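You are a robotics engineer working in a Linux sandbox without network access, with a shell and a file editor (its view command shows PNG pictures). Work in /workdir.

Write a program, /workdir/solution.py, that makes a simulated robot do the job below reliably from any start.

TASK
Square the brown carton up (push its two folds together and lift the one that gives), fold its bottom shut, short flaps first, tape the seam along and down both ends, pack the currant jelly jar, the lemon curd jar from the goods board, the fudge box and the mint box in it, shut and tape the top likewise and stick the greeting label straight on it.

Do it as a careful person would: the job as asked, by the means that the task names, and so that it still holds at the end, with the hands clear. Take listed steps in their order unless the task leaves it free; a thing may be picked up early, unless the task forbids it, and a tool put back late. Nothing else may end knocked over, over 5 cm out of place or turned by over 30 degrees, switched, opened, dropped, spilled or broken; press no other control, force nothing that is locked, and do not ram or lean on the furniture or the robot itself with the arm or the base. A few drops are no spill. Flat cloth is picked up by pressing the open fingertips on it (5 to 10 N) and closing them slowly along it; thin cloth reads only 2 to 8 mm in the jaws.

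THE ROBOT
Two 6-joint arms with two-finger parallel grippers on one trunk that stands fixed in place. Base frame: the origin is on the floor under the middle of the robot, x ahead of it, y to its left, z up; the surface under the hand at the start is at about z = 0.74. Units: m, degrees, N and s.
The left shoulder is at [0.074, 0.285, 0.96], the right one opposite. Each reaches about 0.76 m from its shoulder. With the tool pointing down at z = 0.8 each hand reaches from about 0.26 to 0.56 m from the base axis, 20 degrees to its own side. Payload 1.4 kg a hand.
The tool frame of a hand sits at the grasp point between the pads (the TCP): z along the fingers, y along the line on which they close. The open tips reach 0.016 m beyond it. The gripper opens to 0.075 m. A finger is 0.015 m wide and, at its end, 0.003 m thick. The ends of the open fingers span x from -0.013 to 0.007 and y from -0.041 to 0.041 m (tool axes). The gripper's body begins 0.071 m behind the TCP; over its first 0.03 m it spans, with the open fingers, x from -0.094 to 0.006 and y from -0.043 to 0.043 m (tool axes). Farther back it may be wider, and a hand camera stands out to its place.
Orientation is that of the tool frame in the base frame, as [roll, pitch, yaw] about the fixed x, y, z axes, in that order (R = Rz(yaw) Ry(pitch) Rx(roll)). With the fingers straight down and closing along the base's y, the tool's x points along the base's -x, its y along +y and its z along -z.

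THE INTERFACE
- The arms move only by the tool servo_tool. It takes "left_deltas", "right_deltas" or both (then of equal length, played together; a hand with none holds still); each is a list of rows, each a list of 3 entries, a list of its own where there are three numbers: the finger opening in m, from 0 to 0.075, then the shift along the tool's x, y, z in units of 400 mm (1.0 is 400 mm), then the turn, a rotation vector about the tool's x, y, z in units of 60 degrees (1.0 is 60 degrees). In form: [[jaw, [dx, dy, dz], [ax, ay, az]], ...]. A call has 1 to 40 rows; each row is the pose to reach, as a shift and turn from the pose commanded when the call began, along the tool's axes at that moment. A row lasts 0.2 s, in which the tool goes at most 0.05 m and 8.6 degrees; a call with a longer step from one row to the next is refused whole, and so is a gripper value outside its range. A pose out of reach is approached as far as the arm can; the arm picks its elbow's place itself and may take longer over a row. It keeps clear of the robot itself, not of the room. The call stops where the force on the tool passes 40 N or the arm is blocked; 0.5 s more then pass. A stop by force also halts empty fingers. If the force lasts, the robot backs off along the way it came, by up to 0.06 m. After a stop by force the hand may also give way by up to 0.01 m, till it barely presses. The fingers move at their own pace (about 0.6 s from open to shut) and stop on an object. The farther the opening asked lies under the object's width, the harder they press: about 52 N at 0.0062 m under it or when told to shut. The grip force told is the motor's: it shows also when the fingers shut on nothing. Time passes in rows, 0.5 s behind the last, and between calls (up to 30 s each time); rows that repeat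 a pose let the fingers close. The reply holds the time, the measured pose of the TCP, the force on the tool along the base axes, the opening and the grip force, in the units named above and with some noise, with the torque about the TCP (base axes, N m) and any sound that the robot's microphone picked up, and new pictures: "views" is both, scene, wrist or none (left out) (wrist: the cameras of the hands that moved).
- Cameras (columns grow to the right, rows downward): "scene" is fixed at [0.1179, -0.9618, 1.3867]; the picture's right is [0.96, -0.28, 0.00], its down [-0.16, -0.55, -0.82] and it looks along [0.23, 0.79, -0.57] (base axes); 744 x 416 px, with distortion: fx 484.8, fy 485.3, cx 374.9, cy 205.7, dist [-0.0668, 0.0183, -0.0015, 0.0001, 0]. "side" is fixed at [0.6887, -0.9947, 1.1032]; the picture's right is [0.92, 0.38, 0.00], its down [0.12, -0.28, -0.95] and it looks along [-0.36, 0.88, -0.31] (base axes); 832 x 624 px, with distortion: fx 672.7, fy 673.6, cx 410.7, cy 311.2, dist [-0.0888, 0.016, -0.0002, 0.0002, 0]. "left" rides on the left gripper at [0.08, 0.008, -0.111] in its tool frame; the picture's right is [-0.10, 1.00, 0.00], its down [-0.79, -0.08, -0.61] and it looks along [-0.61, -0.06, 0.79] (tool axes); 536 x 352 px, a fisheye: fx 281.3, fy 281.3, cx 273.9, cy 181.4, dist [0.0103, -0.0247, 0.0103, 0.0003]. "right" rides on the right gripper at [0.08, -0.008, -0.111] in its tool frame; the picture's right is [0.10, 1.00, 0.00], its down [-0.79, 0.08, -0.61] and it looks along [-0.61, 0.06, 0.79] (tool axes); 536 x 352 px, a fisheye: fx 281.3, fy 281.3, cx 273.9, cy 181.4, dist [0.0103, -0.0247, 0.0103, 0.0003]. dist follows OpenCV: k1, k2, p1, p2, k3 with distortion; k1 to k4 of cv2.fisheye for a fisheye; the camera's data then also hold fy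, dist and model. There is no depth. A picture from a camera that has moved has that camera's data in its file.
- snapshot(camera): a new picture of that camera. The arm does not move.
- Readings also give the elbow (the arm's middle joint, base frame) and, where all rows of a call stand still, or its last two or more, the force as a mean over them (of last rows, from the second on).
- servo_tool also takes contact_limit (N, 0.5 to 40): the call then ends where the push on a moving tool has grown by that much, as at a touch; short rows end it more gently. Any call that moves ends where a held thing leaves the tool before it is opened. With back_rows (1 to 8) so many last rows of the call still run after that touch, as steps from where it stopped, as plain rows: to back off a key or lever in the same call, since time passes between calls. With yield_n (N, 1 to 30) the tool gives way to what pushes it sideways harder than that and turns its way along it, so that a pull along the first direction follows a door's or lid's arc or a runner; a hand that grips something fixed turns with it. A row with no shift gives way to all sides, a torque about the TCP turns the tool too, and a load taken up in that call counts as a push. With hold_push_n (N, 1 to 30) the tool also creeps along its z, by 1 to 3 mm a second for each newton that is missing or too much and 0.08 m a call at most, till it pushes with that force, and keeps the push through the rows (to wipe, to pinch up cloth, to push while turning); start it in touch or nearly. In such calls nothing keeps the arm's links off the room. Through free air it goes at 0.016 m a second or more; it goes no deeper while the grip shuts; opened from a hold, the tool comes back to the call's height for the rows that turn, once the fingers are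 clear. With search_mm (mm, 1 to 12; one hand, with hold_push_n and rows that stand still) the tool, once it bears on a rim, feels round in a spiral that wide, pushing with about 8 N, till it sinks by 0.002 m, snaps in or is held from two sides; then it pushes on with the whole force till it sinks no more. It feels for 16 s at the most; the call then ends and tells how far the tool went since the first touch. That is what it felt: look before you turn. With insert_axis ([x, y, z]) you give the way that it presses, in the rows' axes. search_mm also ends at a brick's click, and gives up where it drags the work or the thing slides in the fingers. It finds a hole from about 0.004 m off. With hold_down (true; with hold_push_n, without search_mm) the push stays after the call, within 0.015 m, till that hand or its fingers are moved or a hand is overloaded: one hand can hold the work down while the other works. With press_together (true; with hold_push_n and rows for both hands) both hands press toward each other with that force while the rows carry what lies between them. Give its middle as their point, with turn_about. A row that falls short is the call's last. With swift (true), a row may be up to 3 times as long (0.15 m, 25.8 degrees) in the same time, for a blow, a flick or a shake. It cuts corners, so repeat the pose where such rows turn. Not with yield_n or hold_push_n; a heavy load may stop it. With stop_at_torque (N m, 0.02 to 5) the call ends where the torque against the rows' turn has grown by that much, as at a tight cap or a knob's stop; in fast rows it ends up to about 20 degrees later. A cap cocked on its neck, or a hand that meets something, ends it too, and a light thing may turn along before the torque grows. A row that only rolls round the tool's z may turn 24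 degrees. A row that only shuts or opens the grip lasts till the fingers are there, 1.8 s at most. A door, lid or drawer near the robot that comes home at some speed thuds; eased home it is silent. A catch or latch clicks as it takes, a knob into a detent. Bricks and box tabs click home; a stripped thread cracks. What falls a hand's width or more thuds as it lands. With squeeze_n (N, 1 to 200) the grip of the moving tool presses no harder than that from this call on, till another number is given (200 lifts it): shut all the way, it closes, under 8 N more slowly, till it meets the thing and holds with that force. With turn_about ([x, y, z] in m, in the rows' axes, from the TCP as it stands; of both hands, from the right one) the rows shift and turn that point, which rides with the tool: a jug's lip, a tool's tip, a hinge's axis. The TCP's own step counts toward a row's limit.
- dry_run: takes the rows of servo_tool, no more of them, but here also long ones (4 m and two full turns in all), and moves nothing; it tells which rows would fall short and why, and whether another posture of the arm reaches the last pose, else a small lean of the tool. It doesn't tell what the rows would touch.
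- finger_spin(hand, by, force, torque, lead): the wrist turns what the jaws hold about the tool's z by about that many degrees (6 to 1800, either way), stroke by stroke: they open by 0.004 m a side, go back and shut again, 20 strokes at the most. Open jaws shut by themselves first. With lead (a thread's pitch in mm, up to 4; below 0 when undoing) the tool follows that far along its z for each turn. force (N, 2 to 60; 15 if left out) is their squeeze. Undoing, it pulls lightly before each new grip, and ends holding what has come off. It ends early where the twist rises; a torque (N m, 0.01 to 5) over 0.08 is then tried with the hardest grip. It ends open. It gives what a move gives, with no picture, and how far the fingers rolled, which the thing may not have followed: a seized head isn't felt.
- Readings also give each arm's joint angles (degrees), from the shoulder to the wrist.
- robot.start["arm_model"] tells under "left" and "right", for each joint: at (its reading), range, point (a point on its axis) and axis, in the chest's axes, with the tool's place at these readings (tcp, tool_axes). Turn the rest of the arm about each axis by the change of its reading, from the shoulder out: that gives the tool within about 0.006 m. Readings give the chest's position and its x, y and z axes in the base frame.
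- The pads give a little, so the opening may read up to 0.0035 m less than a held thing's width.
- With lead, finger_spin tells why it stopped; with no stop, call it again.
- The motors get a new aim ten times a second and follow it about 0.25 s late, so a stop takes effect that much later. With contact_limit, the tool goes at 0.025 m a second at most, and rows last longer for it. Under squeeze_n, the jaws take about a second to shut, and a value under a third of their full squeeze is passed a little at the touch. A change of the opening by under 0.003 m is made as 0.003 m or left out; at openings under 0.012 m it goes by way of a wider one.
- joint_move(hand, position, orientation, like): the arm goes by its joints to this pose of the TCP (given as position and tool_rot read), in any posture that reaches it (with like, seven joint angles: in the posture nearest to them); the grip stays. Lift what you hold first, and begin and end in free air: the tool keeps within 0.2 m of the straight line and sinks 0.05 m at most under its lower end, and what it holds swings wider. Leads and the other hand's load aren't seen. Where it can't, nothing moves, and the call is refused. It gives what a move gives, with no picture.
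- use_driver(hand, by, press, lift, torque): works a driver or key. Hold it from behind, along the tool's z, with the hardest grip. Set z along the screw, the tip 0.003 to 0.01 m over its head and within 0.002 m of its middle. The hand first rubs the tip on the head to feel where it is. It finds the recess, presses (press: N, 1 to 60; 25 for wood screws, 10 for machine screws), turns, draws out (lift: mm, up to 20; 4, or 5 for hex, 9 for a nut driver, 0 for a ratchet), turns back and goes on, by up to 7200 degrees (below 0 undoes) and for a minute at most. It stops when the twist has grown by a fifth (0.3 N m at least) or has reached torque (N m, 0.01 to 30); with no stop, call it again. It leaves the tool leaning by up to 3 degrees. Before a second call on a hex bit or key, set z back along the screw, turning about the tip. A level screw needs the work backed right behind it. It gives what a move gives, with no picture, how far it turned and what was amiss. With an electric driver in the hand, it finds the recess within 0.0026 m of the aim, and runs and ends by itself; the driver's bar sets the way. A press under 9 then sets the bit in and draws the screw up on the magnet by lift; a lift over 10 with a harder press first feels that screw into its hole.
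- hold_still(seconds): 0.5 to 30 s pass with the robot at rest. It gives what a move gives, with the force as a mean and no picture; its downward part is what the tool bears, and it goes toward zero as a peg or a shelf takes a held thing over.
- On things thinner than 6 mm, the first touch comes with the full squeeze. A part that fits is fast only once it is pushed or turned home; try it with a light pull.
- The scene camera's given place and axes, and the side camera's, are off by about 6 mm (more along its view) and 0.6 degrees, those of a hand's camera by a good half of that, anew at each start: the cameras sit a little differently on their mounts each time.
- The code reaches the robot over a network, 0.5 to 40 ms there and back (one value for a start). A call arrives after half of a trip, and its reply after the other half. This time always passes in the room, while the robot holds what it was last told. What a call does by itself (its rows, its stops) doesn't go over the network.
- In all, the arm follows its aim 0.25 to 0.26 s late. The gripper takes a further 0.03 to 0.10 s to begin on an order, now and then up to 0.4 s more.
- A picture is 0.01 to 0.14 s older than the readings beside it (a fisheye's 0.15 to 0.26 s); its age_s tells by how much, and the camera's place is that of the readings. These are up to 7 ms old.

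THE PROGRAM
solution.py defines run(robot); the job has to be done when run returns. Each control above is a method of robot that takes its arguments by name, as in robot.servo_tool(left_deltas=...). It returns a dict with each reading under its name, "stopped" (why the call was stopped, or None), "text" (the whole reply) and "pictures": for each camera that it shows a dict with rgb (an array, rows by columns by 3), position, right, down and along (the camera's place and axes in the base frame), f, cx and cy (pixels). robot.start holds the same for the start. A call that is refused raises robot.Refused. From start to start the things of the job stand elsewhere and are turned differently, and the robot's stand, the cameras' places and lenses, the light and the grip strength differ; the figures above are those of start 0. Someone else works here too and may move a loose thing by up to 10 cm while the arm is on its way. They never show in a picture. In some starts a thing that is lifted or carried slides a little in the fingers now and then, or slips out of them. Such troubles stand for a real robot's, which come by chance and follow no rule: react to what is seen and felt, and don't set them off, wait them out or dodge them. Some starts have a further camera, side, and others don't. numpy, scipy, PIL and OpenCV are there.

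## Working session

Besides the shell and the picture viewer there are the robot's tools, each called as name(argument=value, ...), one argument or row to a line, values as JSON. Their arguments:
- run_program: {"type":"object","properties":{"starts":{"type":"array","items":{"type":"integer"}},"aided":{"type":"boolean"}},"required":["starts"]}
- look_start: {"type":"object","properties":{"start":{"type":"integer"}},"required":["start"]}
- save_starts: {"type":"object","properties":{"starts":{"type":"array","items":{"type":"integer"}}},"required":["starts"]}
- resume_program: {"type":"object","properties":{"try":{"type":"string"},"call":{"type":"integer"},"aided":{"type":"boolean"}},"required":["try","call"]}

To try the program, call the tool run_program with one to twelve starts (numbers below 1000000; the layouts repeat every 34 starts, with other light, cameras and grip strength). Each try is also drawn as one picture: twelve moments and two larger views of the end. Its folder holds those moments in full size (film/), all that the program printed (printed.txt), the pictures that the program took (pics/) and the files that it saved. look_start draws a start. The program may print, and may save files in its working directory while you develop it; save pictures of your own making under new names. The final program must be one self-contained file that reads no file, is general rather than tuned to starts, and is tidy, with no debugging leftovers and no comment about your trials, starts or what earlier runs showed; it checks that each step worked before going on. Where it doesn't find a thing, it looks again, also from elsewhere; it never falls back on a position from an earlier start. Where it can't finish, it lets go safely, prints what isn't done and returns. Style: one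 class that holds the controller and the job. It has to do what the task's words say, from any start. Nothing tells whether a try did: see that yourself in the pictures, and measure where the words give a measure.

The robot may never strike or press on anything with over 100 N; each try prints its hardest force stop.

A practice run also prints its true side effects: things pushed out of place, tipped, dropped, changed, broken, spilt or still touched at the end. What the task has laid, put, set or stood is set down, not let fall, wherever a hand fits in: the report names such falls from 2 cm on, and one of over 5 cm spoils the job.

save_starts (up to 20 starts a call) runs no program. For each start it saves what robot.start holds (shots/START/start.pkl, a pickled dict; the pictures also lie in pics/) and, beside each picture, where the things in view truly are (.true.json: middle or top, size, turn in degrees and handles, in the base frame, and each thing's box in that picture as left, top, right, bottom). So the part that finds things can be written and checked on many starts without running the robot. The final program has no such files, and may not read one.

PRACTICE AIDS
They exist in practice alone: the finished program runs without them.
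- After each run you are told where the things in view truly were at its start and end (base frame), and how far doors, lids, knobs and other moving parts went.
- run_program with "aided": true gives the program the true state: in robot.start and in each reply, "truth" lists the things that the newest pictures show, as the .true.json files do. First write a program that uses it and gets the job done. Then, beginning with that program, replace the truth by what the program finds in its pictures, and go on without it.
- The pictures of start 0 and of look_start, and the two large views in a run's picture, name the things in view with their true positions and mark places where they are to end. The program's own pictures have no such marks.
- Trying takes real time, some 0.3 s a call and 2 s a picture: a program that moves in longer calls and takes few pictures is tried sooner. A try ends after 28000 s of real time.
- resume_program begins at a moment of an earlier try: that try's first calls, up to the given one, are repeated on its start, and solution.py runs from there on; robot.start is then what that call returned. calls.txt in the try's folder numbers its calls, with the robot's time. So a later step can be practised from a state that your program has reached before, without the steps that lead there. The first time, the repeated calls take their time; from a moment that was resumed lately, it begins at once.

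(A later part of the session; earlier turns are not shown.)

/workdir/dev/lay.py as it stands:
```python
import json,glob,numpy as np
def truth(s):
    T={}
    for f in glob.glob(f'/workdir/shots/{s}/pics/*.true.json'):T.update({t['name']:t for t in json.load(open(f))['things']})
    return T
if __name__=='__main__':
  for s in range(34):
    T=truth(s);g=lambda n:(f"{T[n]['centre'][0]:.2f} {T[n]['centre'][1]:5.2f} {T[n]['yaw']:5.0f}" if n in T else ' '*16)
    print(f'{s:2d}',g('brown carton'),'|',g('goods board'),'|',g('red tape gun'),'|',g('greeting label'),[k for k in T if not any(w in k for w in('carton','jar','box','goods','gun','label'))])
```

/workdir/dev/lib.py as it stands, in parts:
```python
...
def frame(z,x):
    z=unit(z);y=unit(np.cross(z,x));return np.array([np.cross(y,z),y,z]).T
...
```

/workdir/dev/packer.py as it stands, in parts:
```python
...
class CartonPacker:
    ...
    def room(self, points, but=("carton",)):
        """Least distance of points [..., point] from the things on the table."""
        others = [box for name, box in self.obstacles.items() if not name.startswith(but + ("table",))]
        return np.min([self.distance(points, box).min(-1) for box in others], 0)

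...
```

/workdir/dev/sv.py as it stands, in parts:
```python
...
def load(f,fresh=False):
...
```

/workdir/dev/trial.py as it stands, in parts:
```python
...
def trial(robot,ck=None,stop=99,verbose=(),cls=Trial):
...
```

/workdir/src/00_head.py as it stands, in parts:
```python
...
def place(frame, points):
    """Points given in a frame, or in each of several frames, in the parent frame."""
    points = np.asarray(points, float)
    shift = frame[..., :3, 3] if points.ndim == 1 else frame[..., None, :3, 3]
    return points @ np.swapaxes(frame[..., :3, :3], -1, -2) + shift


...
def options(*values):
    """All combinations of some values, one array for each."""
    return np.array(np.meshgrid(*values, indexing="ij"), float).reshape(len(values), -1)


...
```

```bash
cd /workdir; cat > dev/rooms.py <<'EOF'
import sys,glob,shutil;sys.path.insert(0,'/workdir/dev')
from paper import *
for f in sorted(glob.glob('/workdir/runs/*/room.pkl')):
    n=int(f.split('start')[1].split('/')[0])%34;shutil.copy(f,f'/workdir/tmp/room{n}.pkl')
have=sorted(int(f.split('room')[1][:-4]) for f in glob.glob('/workdir/tmp/room*.pkl'));print('missing',[n for n in range(34) if n not in have])
for n in have:
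    r=pickle.load(open(f'/workdir/tmp/room{n}.pkl','rb'));L=r['leaflet']
    c=place(L.frame,options(np.linspace(-1,1,60),np.linspace(-1,1,30),np.linspace(-1,1,30)).T*L.half);c=c[(c[:,2]>.74)&(c[:,2]<.76)]
    print(n,f"edge {r['edge']:.3f} foot x {c[:,0].min():.3f} y {c[:,1].min():.2f}..{c[:,1].max():.2f} n{L.frame[:3,2].round(2)}",list(r), {k:v[:2,3].round(2).tolist() for k,v in r.get('at',{}).items() if k in('label','goods board','tape gun')})
EOF
python3 dev/rooms.py
```

```text
missing [22, 24, 25, 26, 28, 29, 30, 33]
0 edge 0.177 foot x 0.579 y -0.55..-0.07 n[-0.87  0.05  0.5 ] ['edge', 'leaflet', 'at', 'T'] {'tape gun': [0.4, -0.62], 'label': [0.55, -0.0], 'goods board': [0.28, -0.0]}
1 edge 0.265 foot x 0.774 y -0.34..0.13 n[-0.87  0.01  0.5 ] ['edge', 'leaflet', 'at', 'T'] {'tape gun': [0.55, -0.51], 'label': [0.64, 0.11], 'goods board': [0.48, 0.07]}
2 edge 0.262 foot x 0.740 y -0.51..-0.03 n[-0.86 -0.1   0.5 ] ['edge', 'leaflet', 'at', 'T'] {'tape gun': [0.57, -0.56], 'label': [0.63, 0.07], 'goods board': [0.45, 0.1]}
3 edge 0.272 foot x 0.740 y -0.48..-0.00 n[-0.87  0.04  0.5 ] ['edge', 'leaflet', 'at', 'T'] {'tape gun': [0.59, -0.51], 'label': [0.71, 0.08], 'goods board': [0.47, 0.11]}
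4 edge 0.164 foot x 0.621 y -0.42..0.05 n[-0.87 -0.    0.5 ] ['edge', 'leaflet', 'at', 'T'] {'tape gun': [0.52, -0.55], 'label': [0.59, 0.09], 'goods board': [0.35, 0.11]}
5 edge 0.219 foot x 0.652 y -0.45..0.04 n[-0.85  0.19  0.5 ] ['edge', 'leaflet', 'at', 'T'] {'tape gun': [0.51, -0.51], 'label': [0.59, 0.1], 'goods board': [0.42, 0.13]}
6 edge 0.159 foot x 0.624 y -0.42..0.06 n[-0.86  0.12  0.5 ] ['edge', 'leaflet', 'at', 'T'] {'tape gun': [0.49, -0.55], 'label': [0.59, 0.1], 'goods board': [0.38, 0.11]}
7 edge 0.318 foot x 0.745 y -0.41..0.07 n[-0.87  0.05  0.5 ] ['edge', 'leaflet', 'at', 'T'] {'tape gun': [0.6, -0.46], 'label': [0.71, 0.13], 'goods board': [0.45, 0.14]}
8 edge 0.262 foot x 0.706 y -0.40..0.08 n[-0.86  0.01  0.5 ] ['edge', 'leaflet', 'at', 'T'] {'tape gun': [0.64, -0.5], 'label': [0.68, 0.12], 'goods board': [0.39, 0.18]}
9 edge 0.172 foot x 0.655 y -0.52..-0.04 n[-0.86  0.13  0.5 ] ['edge', 'leaflet', 'at', 'T'] {'tape gun': [0.55, -0.63], 'label': [0.54, 0.03], 'goods board': [0.3, -0.02]}
10 edge 0.314 foot x 0.749 y -0.52..-0.04 n[-0.85  0.18  0.5 ] ['edge', 'leaflet', 'at', 'T'] {'tape gun': [0.6, -0.59], 'label': [0.73, 0.06], 'goods board': [0.49, 0.13]}
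11 edge 0.265 foot x 0.730 y -0.50..-0.03 n[-0.87  0.02  0.5 ] ['edge', 'leaflet', 'at', 'T'] {'tape gun': [0.63, -0.57], 'label': [0.66, 0.02], 'goods board': [0.49, 0.08]}
12 edge 0.264 foot x 0.708 y -0.55..-0.08 n[-0.87  0.02  0.5 ] ['edge', 'leaflet', 'at', 'T'] {'tape gun': [0.57, -0.6], 'label': [0.66, 0.03], 'goods board': [0.41, 0.06]}
13 edge 0.222 foot x 0.665 y -0.41..0.06 n[-0.87 -0.    0.5 ] ['edge', 'leaflet', 'at', 'T'] {'tape gun': [0.51, -0.6], 'label': [0.54, 0.07], 'goods board': [0.31, 0.1]}
14 edge 0.222 foot x 0.678 y -0.51..-0.02 n[-0.85 -0.14  0.5 ] ['edge', 'leaflet', 'at', 'T'] {'tape gun': [0.54, -0.56], 'label': [0.58, 0.06], 'goods board': [0.38, 0.07]}
15 edge 0.182 foot x 0.647 y -0.55..-0.07 n[-0.86  0.06  0.5 ] ['edge', 'leaflet', 'at', 'T'] {'tape gun': [0.48, -0.62], 'label': [0.59, -0.02], 'goods board': [0.38, 0.04]}
16 edge 0.223 foot x 0.638 y -0.38..0.10 n[-0.86  0.07  0.5 ] ['edge', 'leaflet', 'at', 'T'] {'tape gun': [0.45, -0.45], 'label': [0.56, 0.19], 'goods board': [0.31, 0.23]}
17 edge 0.177 foot x 0.620 y -0.48..0.00 n[-0.86  0.07  0.5 ] ['edge', 'leaflet', 'at', 'T'] {'tape gun': [0.55, -0.58], 'label': [0.59, 0.05], 'goods board': [0.39, 0.06]}
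18 edge 0.177 foot x 0.626 y -0.38..0.10 n[-0.86  0.09  0.5 ] ['edge', 'leaflet', 'at', 'T'] {'tape gun': [0.46, -0.42], 'label': [0.56, 0.21], 'goods board': [0.3, 0.2]}
19 edge 0.224 foot x 0.681 y -0.44..0.03 n[-0.87 -0.03  0.5 ] ['edge', 'leaflet', 'at', 'T'] {'tape gun': [0.59, -0.51], 'label': [0.63, 0.11], 'goods board': [0.39, 0.09]}
20 edge 0.180 foot x 0.565 y -0.49..-0.01 n[-0.86 -0.04  0.5 ] ['edge', 'leaflet', 'at', 'T'] {'tape gun': [0.42, -0.53], 'label': [0.51, 0.08], 'goods board': [0.31, 0.1]}
21 edge 0.219 foot x 0.592 y -0.34..0.13 n[-0.87  0.    0.5 ] ['edge', 'leaflet', 'at', 'T'] {'tape gun': [0.44, -0.42], 'label': [0.53, 0.19], 'goods board': [0.33, 0.19]}
23 edge 0.268 foot x 0.716 y -0.46..0.02 n[-0.86  0.08  0.5 ] ['edge', 'leaflet'] {}
27 edge 0.214 foot x 0.625 y -0.44..0.05 n[-0.85 -0.17  0.5 ] ['edge', 'leaflet', 'at', 'T'] {'tape gun': [0.5, -0.55], 'label': [0.6, 0.1], 'goods board': [0.41, 0.1]}
31 edge 0.314 foot x 0.801 y -0.39..0.09 n[-0.86  0.09  0.5 ] ['edge', 'leaflet', 'at', 'T'] {'tape gun': [0.63, -0.48], 'label': [0.74, 0.13], 'goods board': [0.53, 0.16]}
32 edge 0.276 foot x 0.683 y -0.35..0.13 n[-0.85 -0.16  0.5 ] ['edge', 'leaflet'] {}
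```

```bash
cd /workdir; cat > solution.py <<'EOF'
import sys;sys.path.insert(0,'/workdir/dev')
from trial import *
def run(robot): trial(robot,stop=0)
EOF
grep -h "tack:.* l\[" runs/09[123]_start*/log.txt | grep "w2[56]" | grep -v "o1[01]/\|o[0-9]/" | cut -c1-120
```

```text
[198] 492s tack:2015 l[371 -140 928] e[0 -2 6] o78/14 r1 w26.2 F[-1 -0 9] q[0 4 2 8 -1 0] 
[582] 1370s tack:2015 l[408 -156 862] e[5 -7 14] o80/14 r3 w25.9 F[0 1 8] q[-0 4 2 8 -0 0] 
[610] 1426s tack:2015 l[408 -154 859] e[5 -7 12] o77/13 r2 w26.2 F[-1 0 7] q[0 3 2 8 0 0] 
[622] 1452s tack:2023 l[402 -148 851] e[-1 -1 -7] o12/1 r0 w25.9 
[174] 432s tack:2015 l[389 -112 927] e[1 -2 5] o80/14 r1 w26.4 F[-0 2 8] q[0 3 3 8 -1 0] 
[186] 458s tack:2023 l[388 -110 927] e[1 0 -5] o12/1 r0 w26.4 
[541] 1279s tack:2015 l[404 -150 857] e[2 -5 9] o83/14 r2 w26.4 F[-1 1 8] q[-0 3 2 8 -0 0] 
[262] 580s tack:2015 l[376 -167 930] e[1 -4 8] o80/14 r2 w26.1 F[-0 0 8] q[0 4 2 8 -0 0] 
[618] 1364s tack:2015 l[408 -168 859] e[4 -7 11] o85/14 r2 w25.9 F[1 1 8] q[0 4 3 7 0 0] 
[629] 1387s tack:2024 l[404 -160 899] e[-0 1 -6] o12/1 r0 w25.9 
[275] 683s tack:2015 l[364 -170 929] e[2 -3 8] o81/14 r2 w26.1 F[0 0 8] q[-0 4 2 8 -1 -0] 
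[286] 707s tack:2023 l[362 -167 925] e[-0 0 -6] o12/1 r1 w26.1 
[609] 1440s tack:2015 l[403 -159 855] e[2 -4 8] o82/14 r2 w25.7 F[-1 1 9] q[0 3 2 8 -0 -0] 
[619] 1461s tack:2023 l[401 -154 850] e[-0 1 -7] o12/1 r1 w25.7 
[201] 485s tack:2023 l[382 -123 929] e[2 -4 7] o77/13 r1 w26.4 F[0 -0 8] q[0 3 3 8 -1 -0] 
[585] 1358s tack:2023 l[402 -153 861] e[6 -6 13] o83/14 r3 w26.4 F[0 0 9] q[0 3 3 8 -1 0] 
[187] 434s tack:2023 l[414 -149 933] e[2 -6 11] o80/13 r2 w26.2 F[0 -0 8] q[-0 3 3 7 -0 0] 
[616] 1392s tack:2023 l[415 -151 861] e[5 -6 14] o83/14 r3 w25.9 F[-0 1 8] q[0 3 3 8 -0 0] 
[276] 601s tack:2023 l[366 -189 933] e[2 -5 11] o79/13 r2 w26.2 F[-0 0 8] q[0 4 2 8 -0 0] 
[659] 1490s tack:2023 l[396 -188 863] e[4 -7 15] o82/14 r3 w25.9 F[-1 -0 8] q[0 4 2 8 -0 0] 
[695] 1570s tack:2023 l[395 -184 855] e[2 -4 7] o75/12 r1 w26.2 F[0 1 7] q[-0 3 2 7 -0 -0] 
[706] 1593s tack:2031 l[393 -179 850] e[-0 1 -8] o12/0 r0 w26.2 
[707] 1594s tack:2032 l[392 -179 899] e[-1 1 -6] o12/1 r1 w26.2 
[198] 464s tack:2023 l[379 -105 927] e[1 -3 5] o75/14 r1 w26.0 F[-0 0 8] q[0 3 2 8 -1 0] 
[210] 489s tack:2031 l[378 -100 926] e[-0 2 -6] o13/1 r0 w26.0 
[569] 1292s tack:2023 l[404 -150 859] e[3 -7 11] o82/14 r2 w26.2 F[-1 1 9] q[-0 4 2 8 -0 -0] 
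[190] 442s tack:2030 l[382 -163 933] e[4 -5 11] o78/14 r3 w26.7 F[0 -0 8] q[0 3 2 8 -0 0] 
[529] 1211s tack:2030 l[402 -157 860] e[4 -7 13] o81/14 r3 w26.2 F[-1 -0 8] q[0 3 2 8 0 0] 
[245] 538s tack:2030 l[391 -150 936] e[3 -5 14] o69/12 r3 w25.6 F[0 0 8] q[0 3 2 7 -0 0] 
[636] 1414s tack:2030 l[407 -148 868] e[6 -7 21] o69/12 r4 w26.2 F[-1 1 8] q[0 3 2 7 -0 0] 
[665] 1473s tack:2030 l[407 -149 869] e[6 -7 21] o69/12 r4 w25.9 F[-0 0 8] q[0 4 1 7 -0 -0] 
[692] 1528s tack:2030 l[406 -150 868] e[6 -9 20] o72/12 r4 w26.2 F[-0 0 8] q[-0 3 2 7 -0 0] 
[721] 1587s tack:2030 l[406 -150 867] e[6 -9 20] o71/12 r4 w26.2 F[-2 1 7] q[-0 3 2 7 -0 0] 
[250] 576s tack:2030 l[325 -170 929] e[0 -5 7] o77/14 r2 w26.0 F[0 0 8] q[0 3 2 8 -1 -0] 
[208] 490s tack:2030 l[337 -111 925] e[-1 -4 3] o77/14 r1 w25.9 F[-0 0 10] q[-0 3 2 8 -1 0] 
[590] 1370s tack:2030 l[346 -205 861] e[1 -8 13] o81/13 r3 w25.5 F[-0 0 9] q[0 4 2 8 -0 -0] 
[601] 1392s tack:2038 l[343 -195 850] e[-2 2 -7] o13/1 r1 w25.5 
```

run_program(
  starts=[22,23,24,25,26,28,29,30],
  aided=true,
)

```text
start 22: the program ran to its end; ended at 37 s after 29 calls; force stops 0; side effects: none; picture: runs/094_start22/film.png
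truly, at the start (base frame, m): brown carton middle [0.506, -0.133, 0.742], turned -83.0 degrees; currant jelly jar middle [0.474, 0.15, 0.784], turned 162.0 degrees; brown carton inside top [0.462, -0.139, 0.818], turned -83.0 degrees; lemon curd jar middle [0.389, 0.179, 0.784], turned 162.0 degrees; fudge box middle [0.504, 0.24, 0.769], turned 162.0 degrees; mint box middle [0.419, 0.269, 0.769], turned 162.0 degrees; greeting label middle [0.635, 0.167, 0.815], turned -111.0 degrees; brown carton left bottom flap middle [0.418, -0.114, 0.748], turned to 0.0 degrees (shut 90.0, open 0.0); brown carton front bottom flap middle [0.418, -0.144, 0.742], turned to 0.0 degrees (shut 90.0, open 0.0); brown carton left wall middle [0.502, -0.103, 0.748], turned to 2.0 degrees (shut 90.0, open 0.0); brown carton back bottom flap middle [0.438, -0.293, 0.751], turned to 0.0 degrees (shut 90.0, open 0.0); brown carton right bottom flap middle [0.445, -0.322, 0.744], turned to -0.0 degrees (shut 90.0, open 0.0); brown carton back wall middle [0.526, -0.282, 0.751], turned to 178.0 degrees (shut 90.0, open 0.0); brown carton left top flap middle [0.587, -0.092, 0.748], turned to 0.0 degrees (shut 90.0, open 0.0); brown carton front top flap middle [0.594, -0.121, 0.742], turned to 0.0 degrees (shut 90.0, open 0.0); brown carton right wall middle [0.53, -0.312, 0.744], turned to 2.0 degrees (shut 90.0, open 0.0)
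truly, at the end (base frame, m): brown carton middle [0.506, -0.133, 0.742], turned -83.0 degrees; currant jelly jar middle [0.474, 0.15, 0.784], turned 162.0 degrees; brown carton inside top [0.462, -0.139, 0.818], turned -83.0 degrees; lemon curd jar middle [0.389, 0.179, 0.784], turned 162.0 degrees; fudge box middle [0.504, 0.24, 0.769], turned 162.0 degrees; mint box middle [0.419, 0.269, 0.769], turned 162.0 degrees; greeting label middle [0.635, 0.167, 0.815], turned -111.0 degrees; goods board middle [0.446, 0.209, 0.744], turned 162.0 degrees; brown carton back wall middle [0.526, -0.282, 0.751], turned to 178.0 degrees (shut 90.0, open 0.0); brown carton back bottom flap middle [0.438, -0.293, 0.751], turned to 0.0 degrees (shut 90.0, open 0.0); brown carton right wall middle [0.53, -0.312, 0.744], turned to 2.0 degrees (shut 90.0, open 0.0); brown carton right bottom flap middle [0.445, -0.322, 0.744], turned to -0.0 degrees (shut 90.0, open 0.0); brown carton back top flap middle [0.614, -0.27, 0.751], turned to 0.0 degrees (shut 90.0, open 0.0); brown carton right top flap middle [0.614, -0.3, 0.744], turned to -0.0 degrees (shut 90.0, open 0.0); label feeder middle [0.659, 0.158, 0.777], turned -111.0 degrees; brown carton front bottom flap middle [0.418, -0.144, 0.742], turned to 0.0 degrees (shut 90.0, open 0.0)
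truly, parts that move: brown carton left bottom flap turns from 90 (shut) to 0 (open) degrees: 0 at the start, 0 to 0 on the way, 0 at the end; brown carton front bottom flap turns from 90 (shut) to 0 (open) degrees: 0 at the start, 0 to 0 on the way, 0 at the end; brown carton left wall turns from 90 (shut) to 0 (open) degrees: 2 at the start, 2 to 2 on the way, 2 at the end; brown carton back bottom flap turns from 90 (shut) to 0 (open) degrees: 0 at the start, 0 to 0 on the way, 0 at the end; brown carton right bottom flap turns from 90 (shut) to 0 (open) degrees: -0 at the start, -0 to -0 on the way, -0 at the end; brown carton back wall turns from 90 (shut) to 0 (open) degrees: 178 at the start, 178 to 178 on the way, 178 at the end; brown carton left top flap turns from 90 (shut) to 0 (open) degrees: 0 at the start, 0 to 0 on the way, 0 at the end; brown carton front top flap turns from 90 (shut) to 0 (open) degrees: 0 at the start, 0 to 0 on the way, 0 at the end
[29] 37s flat [512 -206 746] -82 err [-4 1 -0] [-0 -0 0] shear 88/88 fit 0.00

start 23: the program ran to its end; ended at 36 s after 29 calls; force stops 0; side effects: none; picture: runs/094_start23/film.png
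truly, at the start (base frame, m): brown carton middle [0.502, -0.148, 0.742], turned -68.0 degrees; currant jelly jar middle [0.465, 0.045, 0.784], turned 105.0 degrees; brown carton inside top [0.46, -0.164, 0.818], turned -68.0 degrees; lemon curd jar middle [0.441, 0.132, 0.784], turned 105.0 degrees; fudge box middle [0.556, 0.07, 0.769], turned 105.0 degrees; mint box middle [0.533, 0.157, 0.769], turned 105.0 degrees; greeting label middle [0.695, 0.085, 0.815], turned -79.0 degrees; brown carton left bottom flap middle [0.411, -0.151, 0.748], turned to 0.0 degrees (shut 90.0, open 0.0); brown carton front bottom flap middle [0.419, -0.18, 0.742], turned to 0.0 degrees (shut 90.0, open 0.0); brown carton left wall middle [0.491, -0.12, 0.748], turned to 2.0 degrees (shut 90.0, open 0.0); brown carton back bottom flap middle [0.474, -0.32, 0.751], turned to 0.0 degrees (shut 90.0, open 0.0); brown carton right bottom flap middle [0.489, -0.346, 0.744], turned to -0.0 degrees (shut 90.0, open 0.0); brown carton left top flap middle [0.57, -0.089, 0.748], turned to 0.0 degrees (shut 90.0, open 0.0); brown carton back wall middle [0.557, -0.287, 0.751], turned to 178.0 degrees (shut 90.0, open 0.0); brown carton front top flap middle [0.584, -0.115, 0.742], turned to 0.0 degrees (shut 90.0, open 0.0); brown carton right wall middle [0.568, -0.315, 0.744], turned to 2.0 degrees (shut 90.0, open 0.0)
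truly, at the end (base frame, m): brown carton middle [0.502, -0.148, 0.742], turned -68.0 degrees; currant jelly jar middle [0.465, 0.045, 0.784], turned 105.0 degrees; brown carton inside top [0.46, -0.164, 0.818], turned -68.0 degrees; lemon curd jar middle [0.441, 0.132, 0.784], turned 105.0 degrees; fudge box middle [0.556, 0.07, 0.769], turned 105.0 degrees; mint box middle [0.533, 0.157, 0.769], turned 105.0 degrees; greeting label middle [0.695, 0.085, 0.815], turned -79.0 degrees; goods board middle [0.498, 0.101, 0.744], turned 105.0 degrees; brown carton back bottom flap middle [0.474, -0.32, 0.751], turned to 0.0 degrees (shut 90.0, open 0.0); brown carton back wall middle [0.557, -0.287, 0.751], turned to 178.0 degrees (shut 90.0, open 0.0); brown carton right bottom flap middle [0.489, -0.346, 0.744], turned to -0.0 degrees (shut 90.0, open 0.0); brown carton right wall middle [0.568, -0.315, 0.744], turned to 2.0 degrees (shut 90.0, open 0.0); brown carton front bottom flap middle [0.419, -0.18, 0.742], turned to 0.0 degrees (shut 90.0, open 0.0); brown carton back top flap middle [0.639, -0.255, 0.751], turned to 0.0 degrees (shut 90.0, open 0.0); brown carton right top flap middle [0.647, -0.284, 0.744], turned to -0.0 degrees (shut 90.0, open 0.0); brown carton left bottom flap middle [0.411, -0.151, 0.748], turned to 0.0 degrees (shut 90.0, open 0.0)
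truly, parts that move: brown carton left bottom flap turns from 90 (shut) to 0 (open) degrees: 0 at the start, 0 to 0 on the way, 0 at the end; brown carton front bottom flap turns from 90 (shut) to 0 (open) degrees: 0 at the start, 0 to 0 on the way, 0 at the end; brown carton left wall turns from 90 (shut) to 0 (open) degrees: 2 at the start, 2 to 2 on the way, 2 at the end; brown carton back bottom flap turns from 90 (shut) to 0 (open) degrees: 0 at the start, 0 to 0 on the way, 0 at the end; brown carton right bottom flap turns from 90 (shut) to 0 (open) degrees: -0 at the start, -0 to -0 on the way, -0 at the end; brown carton left top flap turns from 90 (shut) to 0 (open) degrees: 0 at the start, 0 to 0 on the way, 0 at the end; brown carton back wall turns from 90 (shut) to 0 (open) degrees: 178 at the start, 178 to 178 on the way, 178 at the end; brown carton front top flap turns from 90 (shut) to 0 (open) degrees: 0 at the start, 0 to 0 on the way, 0 at the end
[29] 36s flat [526 -213 746] -68 err [-3 5 -0] [-0 -0 0] shear 88/88 fit 0.00

start 24: the program ran to its end; ended at 36 s after 29 calls; force stops 0; side effects: none; picture: runs/094_start24/film.png
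truly, at the start (base frame, m): brown carton middle [0.36, -0.164, 0.742], turned -88.0 degrees; currant jelly jar middle [0.364, 0.096, 0.784], turned 129.0 degrees; brown carton inside top [0.315, -0.165, 0.818], turned -88.0 degrees; lemon curd jar middle [0.307, 0.166, 0.784], turned 129.0 degrees; fudge box middle [0.438, 0.156, 0.769], turned 129.0 degrees; mint box middle [0.381, 0.226, 0.769], turned 129.0 degrees; greeting label middle [0.565, 0.111, 0.815], turned -76.0 degrees; brown carton left wall middle [0.359, -0.134, 0.748], turned to 2.0 degrees (shut 90.0, open 0.0); brown carton left bottom flap middle [0.274, -0.136, 0.748], turned to 0.0 degrees (shut 90.0, open 0.0); goods board middle [0.372, 0.16, 0.744], turned 129.0 degrees; brown carton front bottom flap middle [0.271, -0.166, 0.742], turned to 0.0 degrees (shut 90.0, open 0.0); brown carton left top flap middle [0.444, -0.131, 0.748], turned to 0.0 degrees (shut 90.0, open 0.0); brown carton front top flap middle [0.448, -0.161, 0.742], turned to 0.0 degrees (shut 90.0, open 0.0); brown carton back wall middle [0.364, -0.314, 0.751], turned to 178.0 degrees (shut 90.0, open 0.0); brown carton back bottom flap middle [0.275, -0.316, 0.751], turned to 0.0 degrees (shut 90.0, open 0.0); brown carton back top flap middle [0.453, -0.311, 0.751], turned to 0.0 degrees (shut 90.0, open 0.0)
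truly, at the end (base frame, m): brown carton middle [0.36, -0.164, 0.742], turned -88.0 degrees; currant jelly jar middle [0.364, 0.096, 0.784], turned 129.0 degrees; brown carton inside top [0.315, -0.165, 0.818], turned -88.0 degrees; lemon curd jar middle [0.307, 0.166, 0.784], turned 129.0 degrees; fudge box middle [0.438, 0.156, 0.769], turned 129.0 degrees; mint box middle [0.381, 0.226, 0.769], turned 129.0 degrees; greeting label middle [0.565, 0.111, 0.815], turned -76.0 degrees; goods board middle [0.372, 0.16, 0.744], turned 129.0 degrees; brown carton back top flap middle [0.453, -0.311, 0.751], turned to 0.0 degrees (shut 90.0, open 0.0); brown carton right top flap middle [0.45, -0.341, 0.744], turned to -0.0 degrees (shut 90.0, open 0.0); label feeder middle [0.59, 0.118, 0.777], turned -76.0 degrees; brown carton back wall middle [0.364, -0.314, 0.751], turned to 178.0 degrees (shut 90.0, open 0.0); brown carton right wall middle [0.365, -0.344, 0.744], turned to 2.0 degrees (shut 90.0, open 0.0); brown carton front top flap middle [0.448, -0.161, 0.742], turned to 0.0 degrees (shut 90.0, open 0.0); brown carton left top flap middle [0.444, -0.131, 0.748], turned to 0.0 degrees (shut 90.0, open 0.0); leaflet middle [0.756, -0.247, 0.873], turned -85.0 degrees
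truly, parts that move: brown carton left wall turns from 90 (shut) to 0 (open) degrees: 2 at the start, 2 to 2 on the way, 2 at the end; brown carton left bottom flap turns from 90 (shut) to 0 (open) degrees: 0 at the start, 0 to 0 on the way, 0 at the end; brown carton front bottom flap turns from 90 (shut) to 0 (open) degrees: 0 at the start, 0 to 0 on the way, 0 at the end; brown carton left top flap turns from 90 (shut) to 0 (open) degrees: 0 at the start, 0 to 0 on the way, 0 at the end; brown carton front top flap turns from 90 (shut) to 0 (open) degrees: 0 at the start, 0 to 0 on the way, 0 at the end; brown carton back wall turns from 90 (shut) to 0 (open) degrees: 178 at the start, 178 to 178 on the way, 178 at the end; brown carton back bottom flap turns from 90 (shut) to 0 (open) degrees: 0 at the start, 0 to 0 on the way, 0 at the end; brown carton back top flap turns from 90 (shut) to 0 (open) degrees: 0 at the start, 0 to 0 on the way, 0 at the end
[29] 36s flat [354 -239 746] -88 err [-8 0 -0] [-0 -0 0] shear 88/88 fit 0.00

start 25: the program ran to its end; ended at 37 s after 29 calls; force stops 0; side effects: none; picture: runs/094_start25/film.png
truly, at the start (base frame, m): brown carton middle [0.39, -0.267, 0.742], turned -100.0 degrees; currant jelly jar middle [0.277, 0.053, 0.784], turned 35.0 degrees; brown carton inside top [0.346, -0.259, 0.818], turned -100.0 degrees; lemon curd jar middle [0.351, 0.104, 0.784], turned 35.0 degrees; fudge box middle [0.331, -0.026, 0.769], turned 35.0 degrees; mint box middle [0.405, 0.026, 0.769], turned 35.0 degrees; greeting label middle [0.569, -0.01, 0.815], turned -78.0 degrees; brown carton left bottom flap middle [0.311, -0.222, 0.748], turned to 0.0 degrees (shut 90.0, open 0.0); brown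 carton front bottom flap middle [0.302, -0.251, 0.742], turned to 0.0 degrees (shut 90.0, open 0.0); brown carton left wall middle [0.395, -0.237, 0.748], turned to 2.0 degrees (shut 90.0, open 0.0); brown carton back bottom flap middle [0.276, -0.399, 0.751], turned to 0.0 degrees (shut 90.0, open 0.0); brown carton left top flap middle [0.479, -0.252, 0.748], turned to 0.0 degrees (shut 90.0, open 0.0); brown carton front top flap middle [0.477, -0.282, 0.742], turned to 0.0 degrees (shut 90.0, open 0.0); brown carton back wall middle [0.363, -0.414, 0.751], turned to 178.0 degrees (shut 90.0, open 0.0); brown carton right bottom flap middle [0.275, -0.429, 0.744], turned to -0.0 degrees (shut 90.0, open 0.0); goods board middle [0.341, 0.039, 0.744], turned 35.0 degrees
truly, at the end (base frame, m): brown carton middle [0.39, -0.267, 0.742], turned -100.0 degrees; currant jelly jar middle [0.277, 0.053, 0.784], turned 35.0 degrees; brown carton inside top [0.346, -0.259, 0.818], turned -100.0 degrees; lemon curd jar middle [0.351, 0.104, 0.784], turned 35.0 degrees; fudge box middle [0.331, -0.026, 0.769], turned 35.0 degrees; mint box middle [0.405, 0.026, 0.769], turned 35.0 degrees; greeting label middle [0.569, -0.01, 0.815], turned -78.0 degrees; goods board middle [0.341, 0.039, 0.744], turned 35.0 degrees; brown carton left top flap middle [0.479, -0.252, 0.748], turned to 0.0 degrees (shut 90.0, open 0.0); brown carton front top flap middle [0.477, -0.282, 0.742], turned to 0.0 degrees (shut 90.0, open 0.0); brown carton left wall middle [0.395, -0.237, 0.748], turned to 2.0 degrees (shut 90.0, open 0.0); brown carton back top flap middle [0.451, -0.43, 0.751], turned to 0.0 degrees (shut 90.0, open 0.0); label feeder middle [0.594, -0.004, 0.777], turned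 -78.0 degrees; leaflet middle [0.723, -0.344, 0.873], turned -90.0 degrees; brown carton back wall middle [0.363, -0.414, 0.751], turned to 178.0 degrees (shut 90.0, open 0.0); brown carton right top flap middle [0.442, -0.459, 0.744], turned to -0.0 degrees (shut 90.0, open 0.0)
truly, parts that move: brown carton left bottom flap turns from 90 (shut) to 0 (open) degrees: 0 at the start, 0 to 0 on the way, 0 at the end; brown carton front bottom flap turns from 90 (shut) to 0 (open) degrees: 0 at the start, 0 to 0 on the way, 0 at the end; brown carton left wall turns from 90 (shut) to 0 (open) degrees: 2 at the start, 2 to 2 on the way, 2 at the end; brown carton back bottom flap turns from 90 (shut) to 0 (open) degrees: 0 at the start, 0 to 0 on the way, 0 at the end; brown carton left top flap turns from 90 (shut) to 0 (open) degrees: 0 at the start, 0 to 0 on the way, 0 at the end; brown carton front top flap turns from 90 (shut) to 0 (open) degrees: 0 at the start, 0 to 0 on the way, 0 at the end; brown carton back wall turns from 90 (shut) to 0 (open) degrees: 178 at the start, 178 to 178 on the way, 178 at the end; brown carton right bottom flap turns from 90 (shut) to 0 (open) degrees: -0 at the start, -0 to -0 on the way, -0 at the end
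[29] 37s flat [377 -345 746] -100 err [1 -4 -0] [-0 0 -0] shear 88/88 fit 0.00

start 26: the program ran to its end; ended at 37 s after 29 calls; force stops 0; side effects: none; picture: runs/094_start26/film.png
truly, at the start (base frame, m): brown carton middle [0.372, -0.094, 0.742], turned -62.0 degrees; currant jelly jar middle [0.308, 0.152, 0.784], turned -175.0 degrees; brown carton inside top [0.332, -0.115, 0.818], turned -62.0 degrees; lemon curd jar middle [0.219, 0.144, 0.784], turned -175.0 degrees; fudge box middle [0.299, 0.247, 0.769], turned -175.0 degrees; mint box middle [0.21, 0.238, 0.769], turned -175.0 degrees; greeting label middle [0.513, 0.164, 0.815], turned -94.0 degrees; goods board middle [0.259, 0.195, 0.744], turned -175.0 degrees; brown carton left bottom flap middle [0.283, -0.107, 0.748], turned to 0.0 degrees (shut 90.0, open 0.0); brown carton front bottom flap middle [0.293, -0.135, 0.742], turned to 0.0 degrees (shut 90.0, open 0.0); brown carton left wall middle [0.358, -0.067, 0.748], turned to 2.0 degrees (shut 90.0, open 0.0); label feeder middle [0.539, 0.162, 0.777], turned -94.0 degrees; brown carton left top flap middle [0.433, -0.028, 0.748], turned to 0.0 degrees (shut 90.0, open 0.0); brown carton front top flap middle [0.451, -0.053, 0.742], turned to 0.0 degrees (shut 90.0, open 0.0); brown carton back bottom flap middle [0.363, -0.268, 0.751], turned to 0.0 degrees (shut 90.0, open 0.0); brown carton back wall middle [0.441, -0.227, 0.751], turned to 178.0 degrees (shut 90.0, open 0.0)
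truly, at the end (base frame, m): brown carton middle [0.372, -0.094, 0.742], turned -62.0 degrees; currant jelly jar middle [0.308, 0.152, 0.784], turned -175.0 degrees; brown carton inside top [0.332, -0.115, 0.818], turned -62.0 degrees; lemon curd jar middle [0.219, 0.144, 0.784], turned -175.0 degrees; fudge box middle [0.299, 0.247, 0.769], turned -175.0 degrees; mint box middle [0.21, 0.238, 0.769], turned -175.0 degrees; greeting label middle [0.513, 0.164, 0.815], turned -94.0 degrees; label feeder middle [0.539, 0.162, 0.777], turned -94.0 degrees; brown carton right wall middle [0.455, -0.254, 0.744], turned to 2.0 degrees (shut 90.0, open 0.0); brown carton left top flap middle [0.433, -0.028, 0.748], turned to 0.0 degrees (shut 90.0, open 0.0); brown carton back wall middle [0.441, -0.227, 0.751], turned to 178.0 degrees (shut 90.0, open 0.0); brown carton right top flap middle [0.531, -0.214, 0.744], turned to -0.0 degrees (shut 90.0, open 0.0); brown carton back top flap middle [0.52, -0.186, 0.751], turned to 0.0 degrees (shut 90.0, open 0.0); brown carton right bottom flap middle [0.38, -0.293, 0.744], turned to -0.0 degrees (shut 90.0, open 0.0); brown carton front top flap middle [0.451, -0.053, 0.742], turned to 0.0 degrees (shut 90.0, open 0.0); brown carton back bottom flap middle [0.363, -0.268, 0.751], turned to 0.0 degrees (shut 90.0, open 0.0)
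truly, parts that move: brown carton left bottom flap turns from 90 (shut) to 0 (open) degrees: 0 at the start, 0 to 0 on the way, 0 at the end; brown carton front bottom flap turns from 90 (shut) to 0 (open) degrees: 0 at the start, 0 to 0 on the way, 0 at the end; brown carton left wall turns from 90 (shut) to 0 (open) degrees: 2 at the start, 2 to 2 on the way, 2 at the end; brown carton left top flap turns from 90 (shut) to 0 (open) degrees: 0 at the start, 0 to 0 on the way, 0 at the end; brown carton front top flap turns from 90 (shut) to 0 (open) degrees: 0 at the start, 0 to 0 on the way, 0 at the end; brown carton back bottom flap turns from 90 (shut) to 0 (open) degrees: 0 at the start, 0 to 0 on the way, 0 at the end; brown carton back wall turns from 90 (shut) to 0 (open) degrees: 178 at the start, 178 to 178 on the way, 178 at the end; brown carton right bottom flap turns from 90 (shut) to 0 (open) degrees: -0 at the start, -0 to -0 on the way, -0 at the end
[29] 36s flat [407 -161 746] -62 err [0 -0 -0] [-0 -0 0] shear 88/88 fit 0.00

start 28: the program ran to its end; ended at 36 s after 29 calls; force stops 0; side effects: none; picture: runs/094_start28/film.png
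truly, at the start (base frame, m): brown carton middle [0.438, -0.169, 0.742], turned -107.0 degrees; currant jelly jar middle [0.339, 0.173, 0.784], turned -39.0 degrees; brown carton inside top [0.396, -0.157, 0.818], turned -107.0 degrees; lemon curd jar middle [0.409, 0.117, 0.784], turned -39.0 degrees; fudge box middle [0.279, 0.099, 0.769], turned -39.0 degrees; mint box middle [0.349, 0.043, 0.769], turned -39.0 degrees; greeting label middle [0.553, 0.078, 0.815], turned -98.0 degrees; goods board middle [0.344, 0.108, 0.744], turned -39.0 degrees; brown carton front bottom flap middle [0.353, -0.144, 0.742], turned to -0.0 degrees (shut 90.0, open 0.0); brown carton left bottom flap middle [0.366, -0.116, 0.748], turned to 0.0 degrees (shut 90.0, open 0.0); brown carton back bottom flap middle [0.31, -0.287, 0.751], turned to 0.0 degrees (shut 90.0, open 0.0); brown carton right bottom flap middle [0.305, -0.317, 0.744], turned to -0.0 degrees (shut 90.0, open 0.0); brown carton left wall middle [0.447, -0.14, 0.748], turned to 2.0 degrees (shut 90.0, open 0.0); brown carton back wall middle [0.395, -0.313, 0.751], turned to 178.0 degrees (shut 90.0, open 0.0); brown carton right wall middle [0.387, -0.342, 0.744], turned to 2.0 degrees (shut 90.0, open 0.0); brown carton left top flap middle [0.528, -0.165, 0.748], turned to 0.0 degrees (shut 90.0, open 0.0)
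truly, at the end (base frame, m): brown carton middle [0.438, -0.169, 0.742], turned -107.0 degrees; currant jelly jar middle [0.339, 0.173, 0.784], turned -39.0 degrees; brown carton inside top [0.396, -0.157, 0.818], turned -107.0 degrees; lemon curd jar middle [0.409, 0.117, 0.784], turned -39.0 degrees; fudge box middle [0.279, 0.099, 0.769], turned -39.0 degrees; mint box middle [0.349, 0.043, 0.769], turned -39.0 degrees; greeting label middle [0.553, 0.078, 0.815], turned -98.0 degrees; goods board middle [0.344, 0.108, 0.744], turned -39.0 degrees; label feeder middle [0.579, 0.075, 0.777], turned -98.0 degrees; brown carton back top flap middle [0.481, -0.338, 0.751], turned to 0.0 degrees (shut 90.0, open 0.0); brown carton right top flap middle [0.468, -0.366, 0.744], turned to -0.0 degrees (shut 90.0, open 0.0); brown carton back wall middle [0.395, -0.313, 0.751], turned to 178.0 degrees (shut 90.0, open 0.0); brown carton front top flap middle [0.524, -0.195, 0.742], turned to -0.0 degrees (shut 90.0, open 0.0); brown carton right wall middle [0.387, -0.342, 0.744], turned to 2.0 degrees (shut 90.0, open 0.0); brown carton left top flap middle [0.528, -0.165, 0.748], turned to 0.0 degrees (shut 90.0, open 0.0); brown carton left wall middle [0.447, -0.14, 0.748], turned to 2.0 degrees (shut 90.0, open 0.0)
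truly, parts that move: brown carton front bottom flap turns from 90 (shut) to 0 (open) degrees: -0 at the start, -0 to -0 on the way, -0 at the end; brown carton left bottom flap turns from 90 (shut) to 0 (open) degrees: 0 at the start, 0 to 0 on the way, 0 at the end; brown carton back bottom flap turns from 90 (shut) to 0 (open) degrees: 0 at the start, 0 to 0 on the way, 0 at the end; brown carton right bottom flap turns from 90 (shut) to 0 (open) degrees: -0 at the start, -0 to -0 on the way, -0 at the end; brown carton left wall turns from 90 (shut) to 0 (open) degrees: 2 at the start, 2 to 2 on the way, 2 at the end; brown carton back wall turns from 90 (shut) to 0 (open) degrees: 178 at the start, 178 to 178 on the way, 178 at the end; brown carton right wall turns from 90 (shut) to 0 (open) degrees: 2 at the start, 2 to 2 on the way, 2 at the end; brown carton left top flap turns from 90 (shut) to 0 (open) degrees: 0 at the start, 0 to 0 on the way, 0 at the end
[29] 36s flat [413 -242 746] -106 err [-4 -1 -0] [-0 0 0] shear 88/88 fit 0.00

start 29: the program ran to its end; ended at 36 s after 29 calls; force stops 0; side effects: none; picture: runs/094_start29/film.png
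truly, at the start (base frame, m): brown carton middle [0.5, -0.206, 0.742], turned -95.0 degrees; currant jelly jar middle [0.418, -0.009, 0.784], turned 138.0 degrees; brown carton inside top [0.455, -0.202, 0.818], turned -95.0 degrees; lemon curd jar middle [0.351, 0.051, 0.784], turned 138.0 degrees; fudge box middle [0.481, 0.062, 0.769], turned 138.0 degrees; mint box middle [0.414, 0.122, 0.769], turned 138.0 degrees; greeting label middle [0.629, 0.045, 0.815], turned -75.0 degrees; brown carton front bottom flap middle [0.411, -0.198, 0.742], turned to 0.0 degrees (shut 90.0, open 0.0); brown carton left bottom flap middle [0.417, -0.169, 0.748], turned to 0.0 degrees (shut 90.0, open 0.0); brown carton back bottom flap middle [0.399, -0.348, 0.751], turned to 0.0 degrees (shut 90.0, open 0.0); brown carton right bottom flap middle [0.4, -0.378, 0.744], turned to -0.0 degrees (shut 90.0, open 0.0); brown carton left wall middle [0.502, -0.176, 0.748], turned to 2.0 degrees (shut 90.0, open 0.0); brown carton back wall middle [0.487, -0.355, 0.751], turned to 178.0 degrees (shut 90.0, open 0.0); brown carton right wall middle [0.485, -0.385, 0.744], turned to 2.0 degrees (shut 90.0, open 0.0); brown carton left top flap middle [0.587, -0.182, 0.748], turned to 0.0 degrees (shut 90.0, open 0.0); brown carton front top flap middle [0.588, -0.213, 0.742], turned to 0.0 degrees (shut 90.0, open 0.0)
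truly, at the end (base frame, m): brown carton middle [0.5, -0.206, 0.742], turned -95.0 degrees; currant jelly jar middle [0.418, -0.009, 0.784], turned 138.0 degrees; brown carton inside top [0.455, -0.202, 0.818], turned -95.0 degrees; lemon curd jar middle [0.351, 0.051, 0.784], turned 138.0 degrees; fudge box middle [0.481, 0.062, 0.769], turned 138.0 degrees; mint box middle [0.414, 0.122, 0.769], turned 138.0 degrees; greeting label middle [0.629, 0.045, 0.815], turned -75.0 degrees; goods board middle [0.416, 0.056, 0.744], turned 138.0 degrees; brown carton back wall middle [0.487, -0.355, 0.751], turned to 178.0 degrees (shut 90.0, open 0.0); brown carton back top flap middle [0.576, -0.362, 0.751], turned to 0.0 degrees (shut 90.0, open 0.0); brown carton right wall middle [0.485, -0.385, 0.744], turned to 2.0 degrees (shut 90.0, open 0.0); brown carton back bottom flap middle [0.399, -0.348, 0.751], turned to 0.0 degrees (shut 90.0, open 0.0); brown carton left wall middle [0.502, -0.176, 0.748], turned to 2.0 degrees (shut 90.0, open 0.0); brown carton right top flap middle [0.57, -0.392, 0.744], turned to -0.0 degrees (shut 90.0, open 0.0); brown carton front top flap middle [0.588, -0.213, 0.742], turned to 0.0 degrees (shut 90.0, open 0.0); brown carton right bottom flap middle [0.4, -0.378, 0.744], turned to -0.0 degrees (shut 90.0, open 0.0)
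truly, parts that move: brown carton front bottom flap turns from 90 (shut) to 0 (open) degrees: 0 at the start, 0 to 0 on the way, 0 at the end; brown carton left bottom flap turns from 90 (shut) to 0 (open) degrees: 0 at the start, 0 to 0 on the way, 0 at the end; brown carton back bottom flap turns from 90 (shut) to 0 (open) degrees: 0 at the start, 0 to 0 on the way, 0 at the end; brown carton right bottom flap turns from 90 (shut) to 0 (open) degrees: -0 at the start, -0 to -0 on the way, -0 at the end; brown carton left wall turns from 90 (shut) to 0 (open) degrees: 2 at the start, 2 to 2 on the way, 2 at the end; brown carton back wall turns from 90 (shut) to 0 (open) degrees: 178 at the start, 178 to 178 on the way, 178 at the end; brown carton right wall turns from 90 (shut) to 0 (open) degrees: 2 at the start, 2 to 2 on the way, 2 at the end; brown carton left top flap turns from 90 (shut) to 0 (open) degrees: 0 at the start, 0 to 0 on the way, 0 at the end
[29] 36s flat [490 -282 746] -94 err [-4 -1 -0] [-0 0 0] shear 88/88 fit 0.00

start 30: the program ran to its end; ended at 36 s after 29 calls; force stops 0; side effects: none; picture: runs/094_start30/film.png
truly, at the start (base frame, m): brown carton middle [0.492, -0.063, 0.742], turned -94.0 degrees; currant jelly jar middle [0.471, 0.288, 0.784], turned -112.0 degrees; brown carton inside top [0.447, -0.059, 0.818], turned -94.0 degrees; lemon curd jar middle [0.437, 0.205, 0.784], turned -112.0 degrees; fudge box middle [0.382, 0.324, 0.769], turned -112.0 degrees; mint box middle [0.349, 0.24, 0.769], turned -112.0 degrees; greeting label middle [0.633, 0.217, 0.815], turned -93.0 degrees; goods board middle [0.41, 0.264, 0.744], turned -112.0 degrees; brown carton left bottom flap middle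 [0.409, -0.026, 0.748], turned to 0.0 degrees (shut 90.0, open 0.0); brown carton front bottom flap middle [0.403, -0.056, 0.742], turned to 0.0 degrees (shut 90.0, open 0.0); brown carton back bottom flap middle [0.391, -0.205, 0.751], turned to 0.0 degrees (shut 90.0, open 0.0); brown carton left wall middle [0.494, -0.033, 0.748], turned to 2.0 degrees (shut 90.0, open 0.0); brown carton right bottom flap middle [0.393, -0.236, 0.744], turned to -0.0 degrees (shut 90.0, open 0.0); brown carton back wall middle [0.48, -0.212, 0.751], turned to 178.0 degrees (shut 90.0, open 0.0); brown carton left top flap middle [0.579, -0.039, 0.748], turned to 0.0 degrees (shut 90.0, open 0.0); brown carton front top flap middle [0.58, -0.07, 0.742], turned to 0.0 degrees (shut 90.0, open 0.0)
truly, at the end (base frame, m): brown carton middle [0.492, -0.063, 0.742], turned -94.0 degrees; currant jelly jar middle [0.471, 0.288, 0.784], turned -112.0 degrees; brown carton inside top [0.447, -0.059, 0.818], turned -94.0 degrees; lemon curd jar middle [0.437, 0.205, 0.784], turned -112.0 degrees; fudge box middle [0.382, 0.324, 0.769], turned -112.0 degrees; mint box middle [0.349, 0.24, 0.769], turned -112.0 degrees; greeting label middle [0.633, 0.217, 0.815], turned -93.0 degrees; brown carton back wall middle [0.48, -0.212, 0.751], turned to 178.0 degrees (shut 90.0, open 0.0); brown carton left bottom flap middle [0.409, -0.026, 0.748], turned to 0.0 degrees (shut 90.0, open 0.0); brown carton back top flap middle [0.569, -0.219, 0.751], turned to 0.0 degrees (shut 90.0, open 0.0); goods board middle [0.41, 0.264, 0.744], turned -112.0 degrees; brown carton right bottom flap middle [0.393, -0.236, 0.744], turned to -0.0 degrees (shut 90.0, open 0.0); brown carton left wall middle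 [0.494, -0.033, 0.748], turned to 2.0 degrees (shut 90.0, open 0.0); brown carton back bottom flap middle [0.391, -0.205, 0.751], turned to 0.0 degrees (shut 90.0, open 0.0); brown carton front bottom flap middle [0.403, -0.056, 0.742], turned to 0.0 degrees (shut 90.0, open 0.0); red tape gun middle [0.525, -0.466, 0.769], turned 11.0 degrees
truly, parts that move: brown carton left bottom flap turns from 90 (shut) to 0 (open) degrees: 0 at the start, 0 to 0 on the way, 0 at the end; brown carton front bottom flap turns from 90 (shut) to 0 (open) degrees: 0 at the start, 0 to 0 on the way, 0 at the end; brown carton back bottom flap turns from 90 (shut) to 0 (open) degrees: 0 at the start, 0 to 0 on the way, 0 at the end; brown carton left wall turns from 90 (shut) to 0 (open) degrees: 2 at the start, 2 to 2 on the way, 2 at the end; brown carton right bottom flap turns from 90 (shut) to 0 (open) degrees: -0 at the start, -0 to -0 on the way, -0 at the end; brown carton back wall turns from 90 (shut) to 0 (open) degrees: 178 at the start, 178 to 178 on the way, 178 at the end; brown carton left top flap turns from 90 (shut) to 0 (open) degrees: 0 at the start, 0 to 0 on the way, 0 at the end; brown carton front top flap turns from 90 (shut) to 0 (open) degrees: 0 at the start, 0 to 0 on the way, 0 at the end
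[29] 36s flat [490 -133 746] -94 err [5 5 -0] [-0 0 0] shear 88/88 fit 0.00
```

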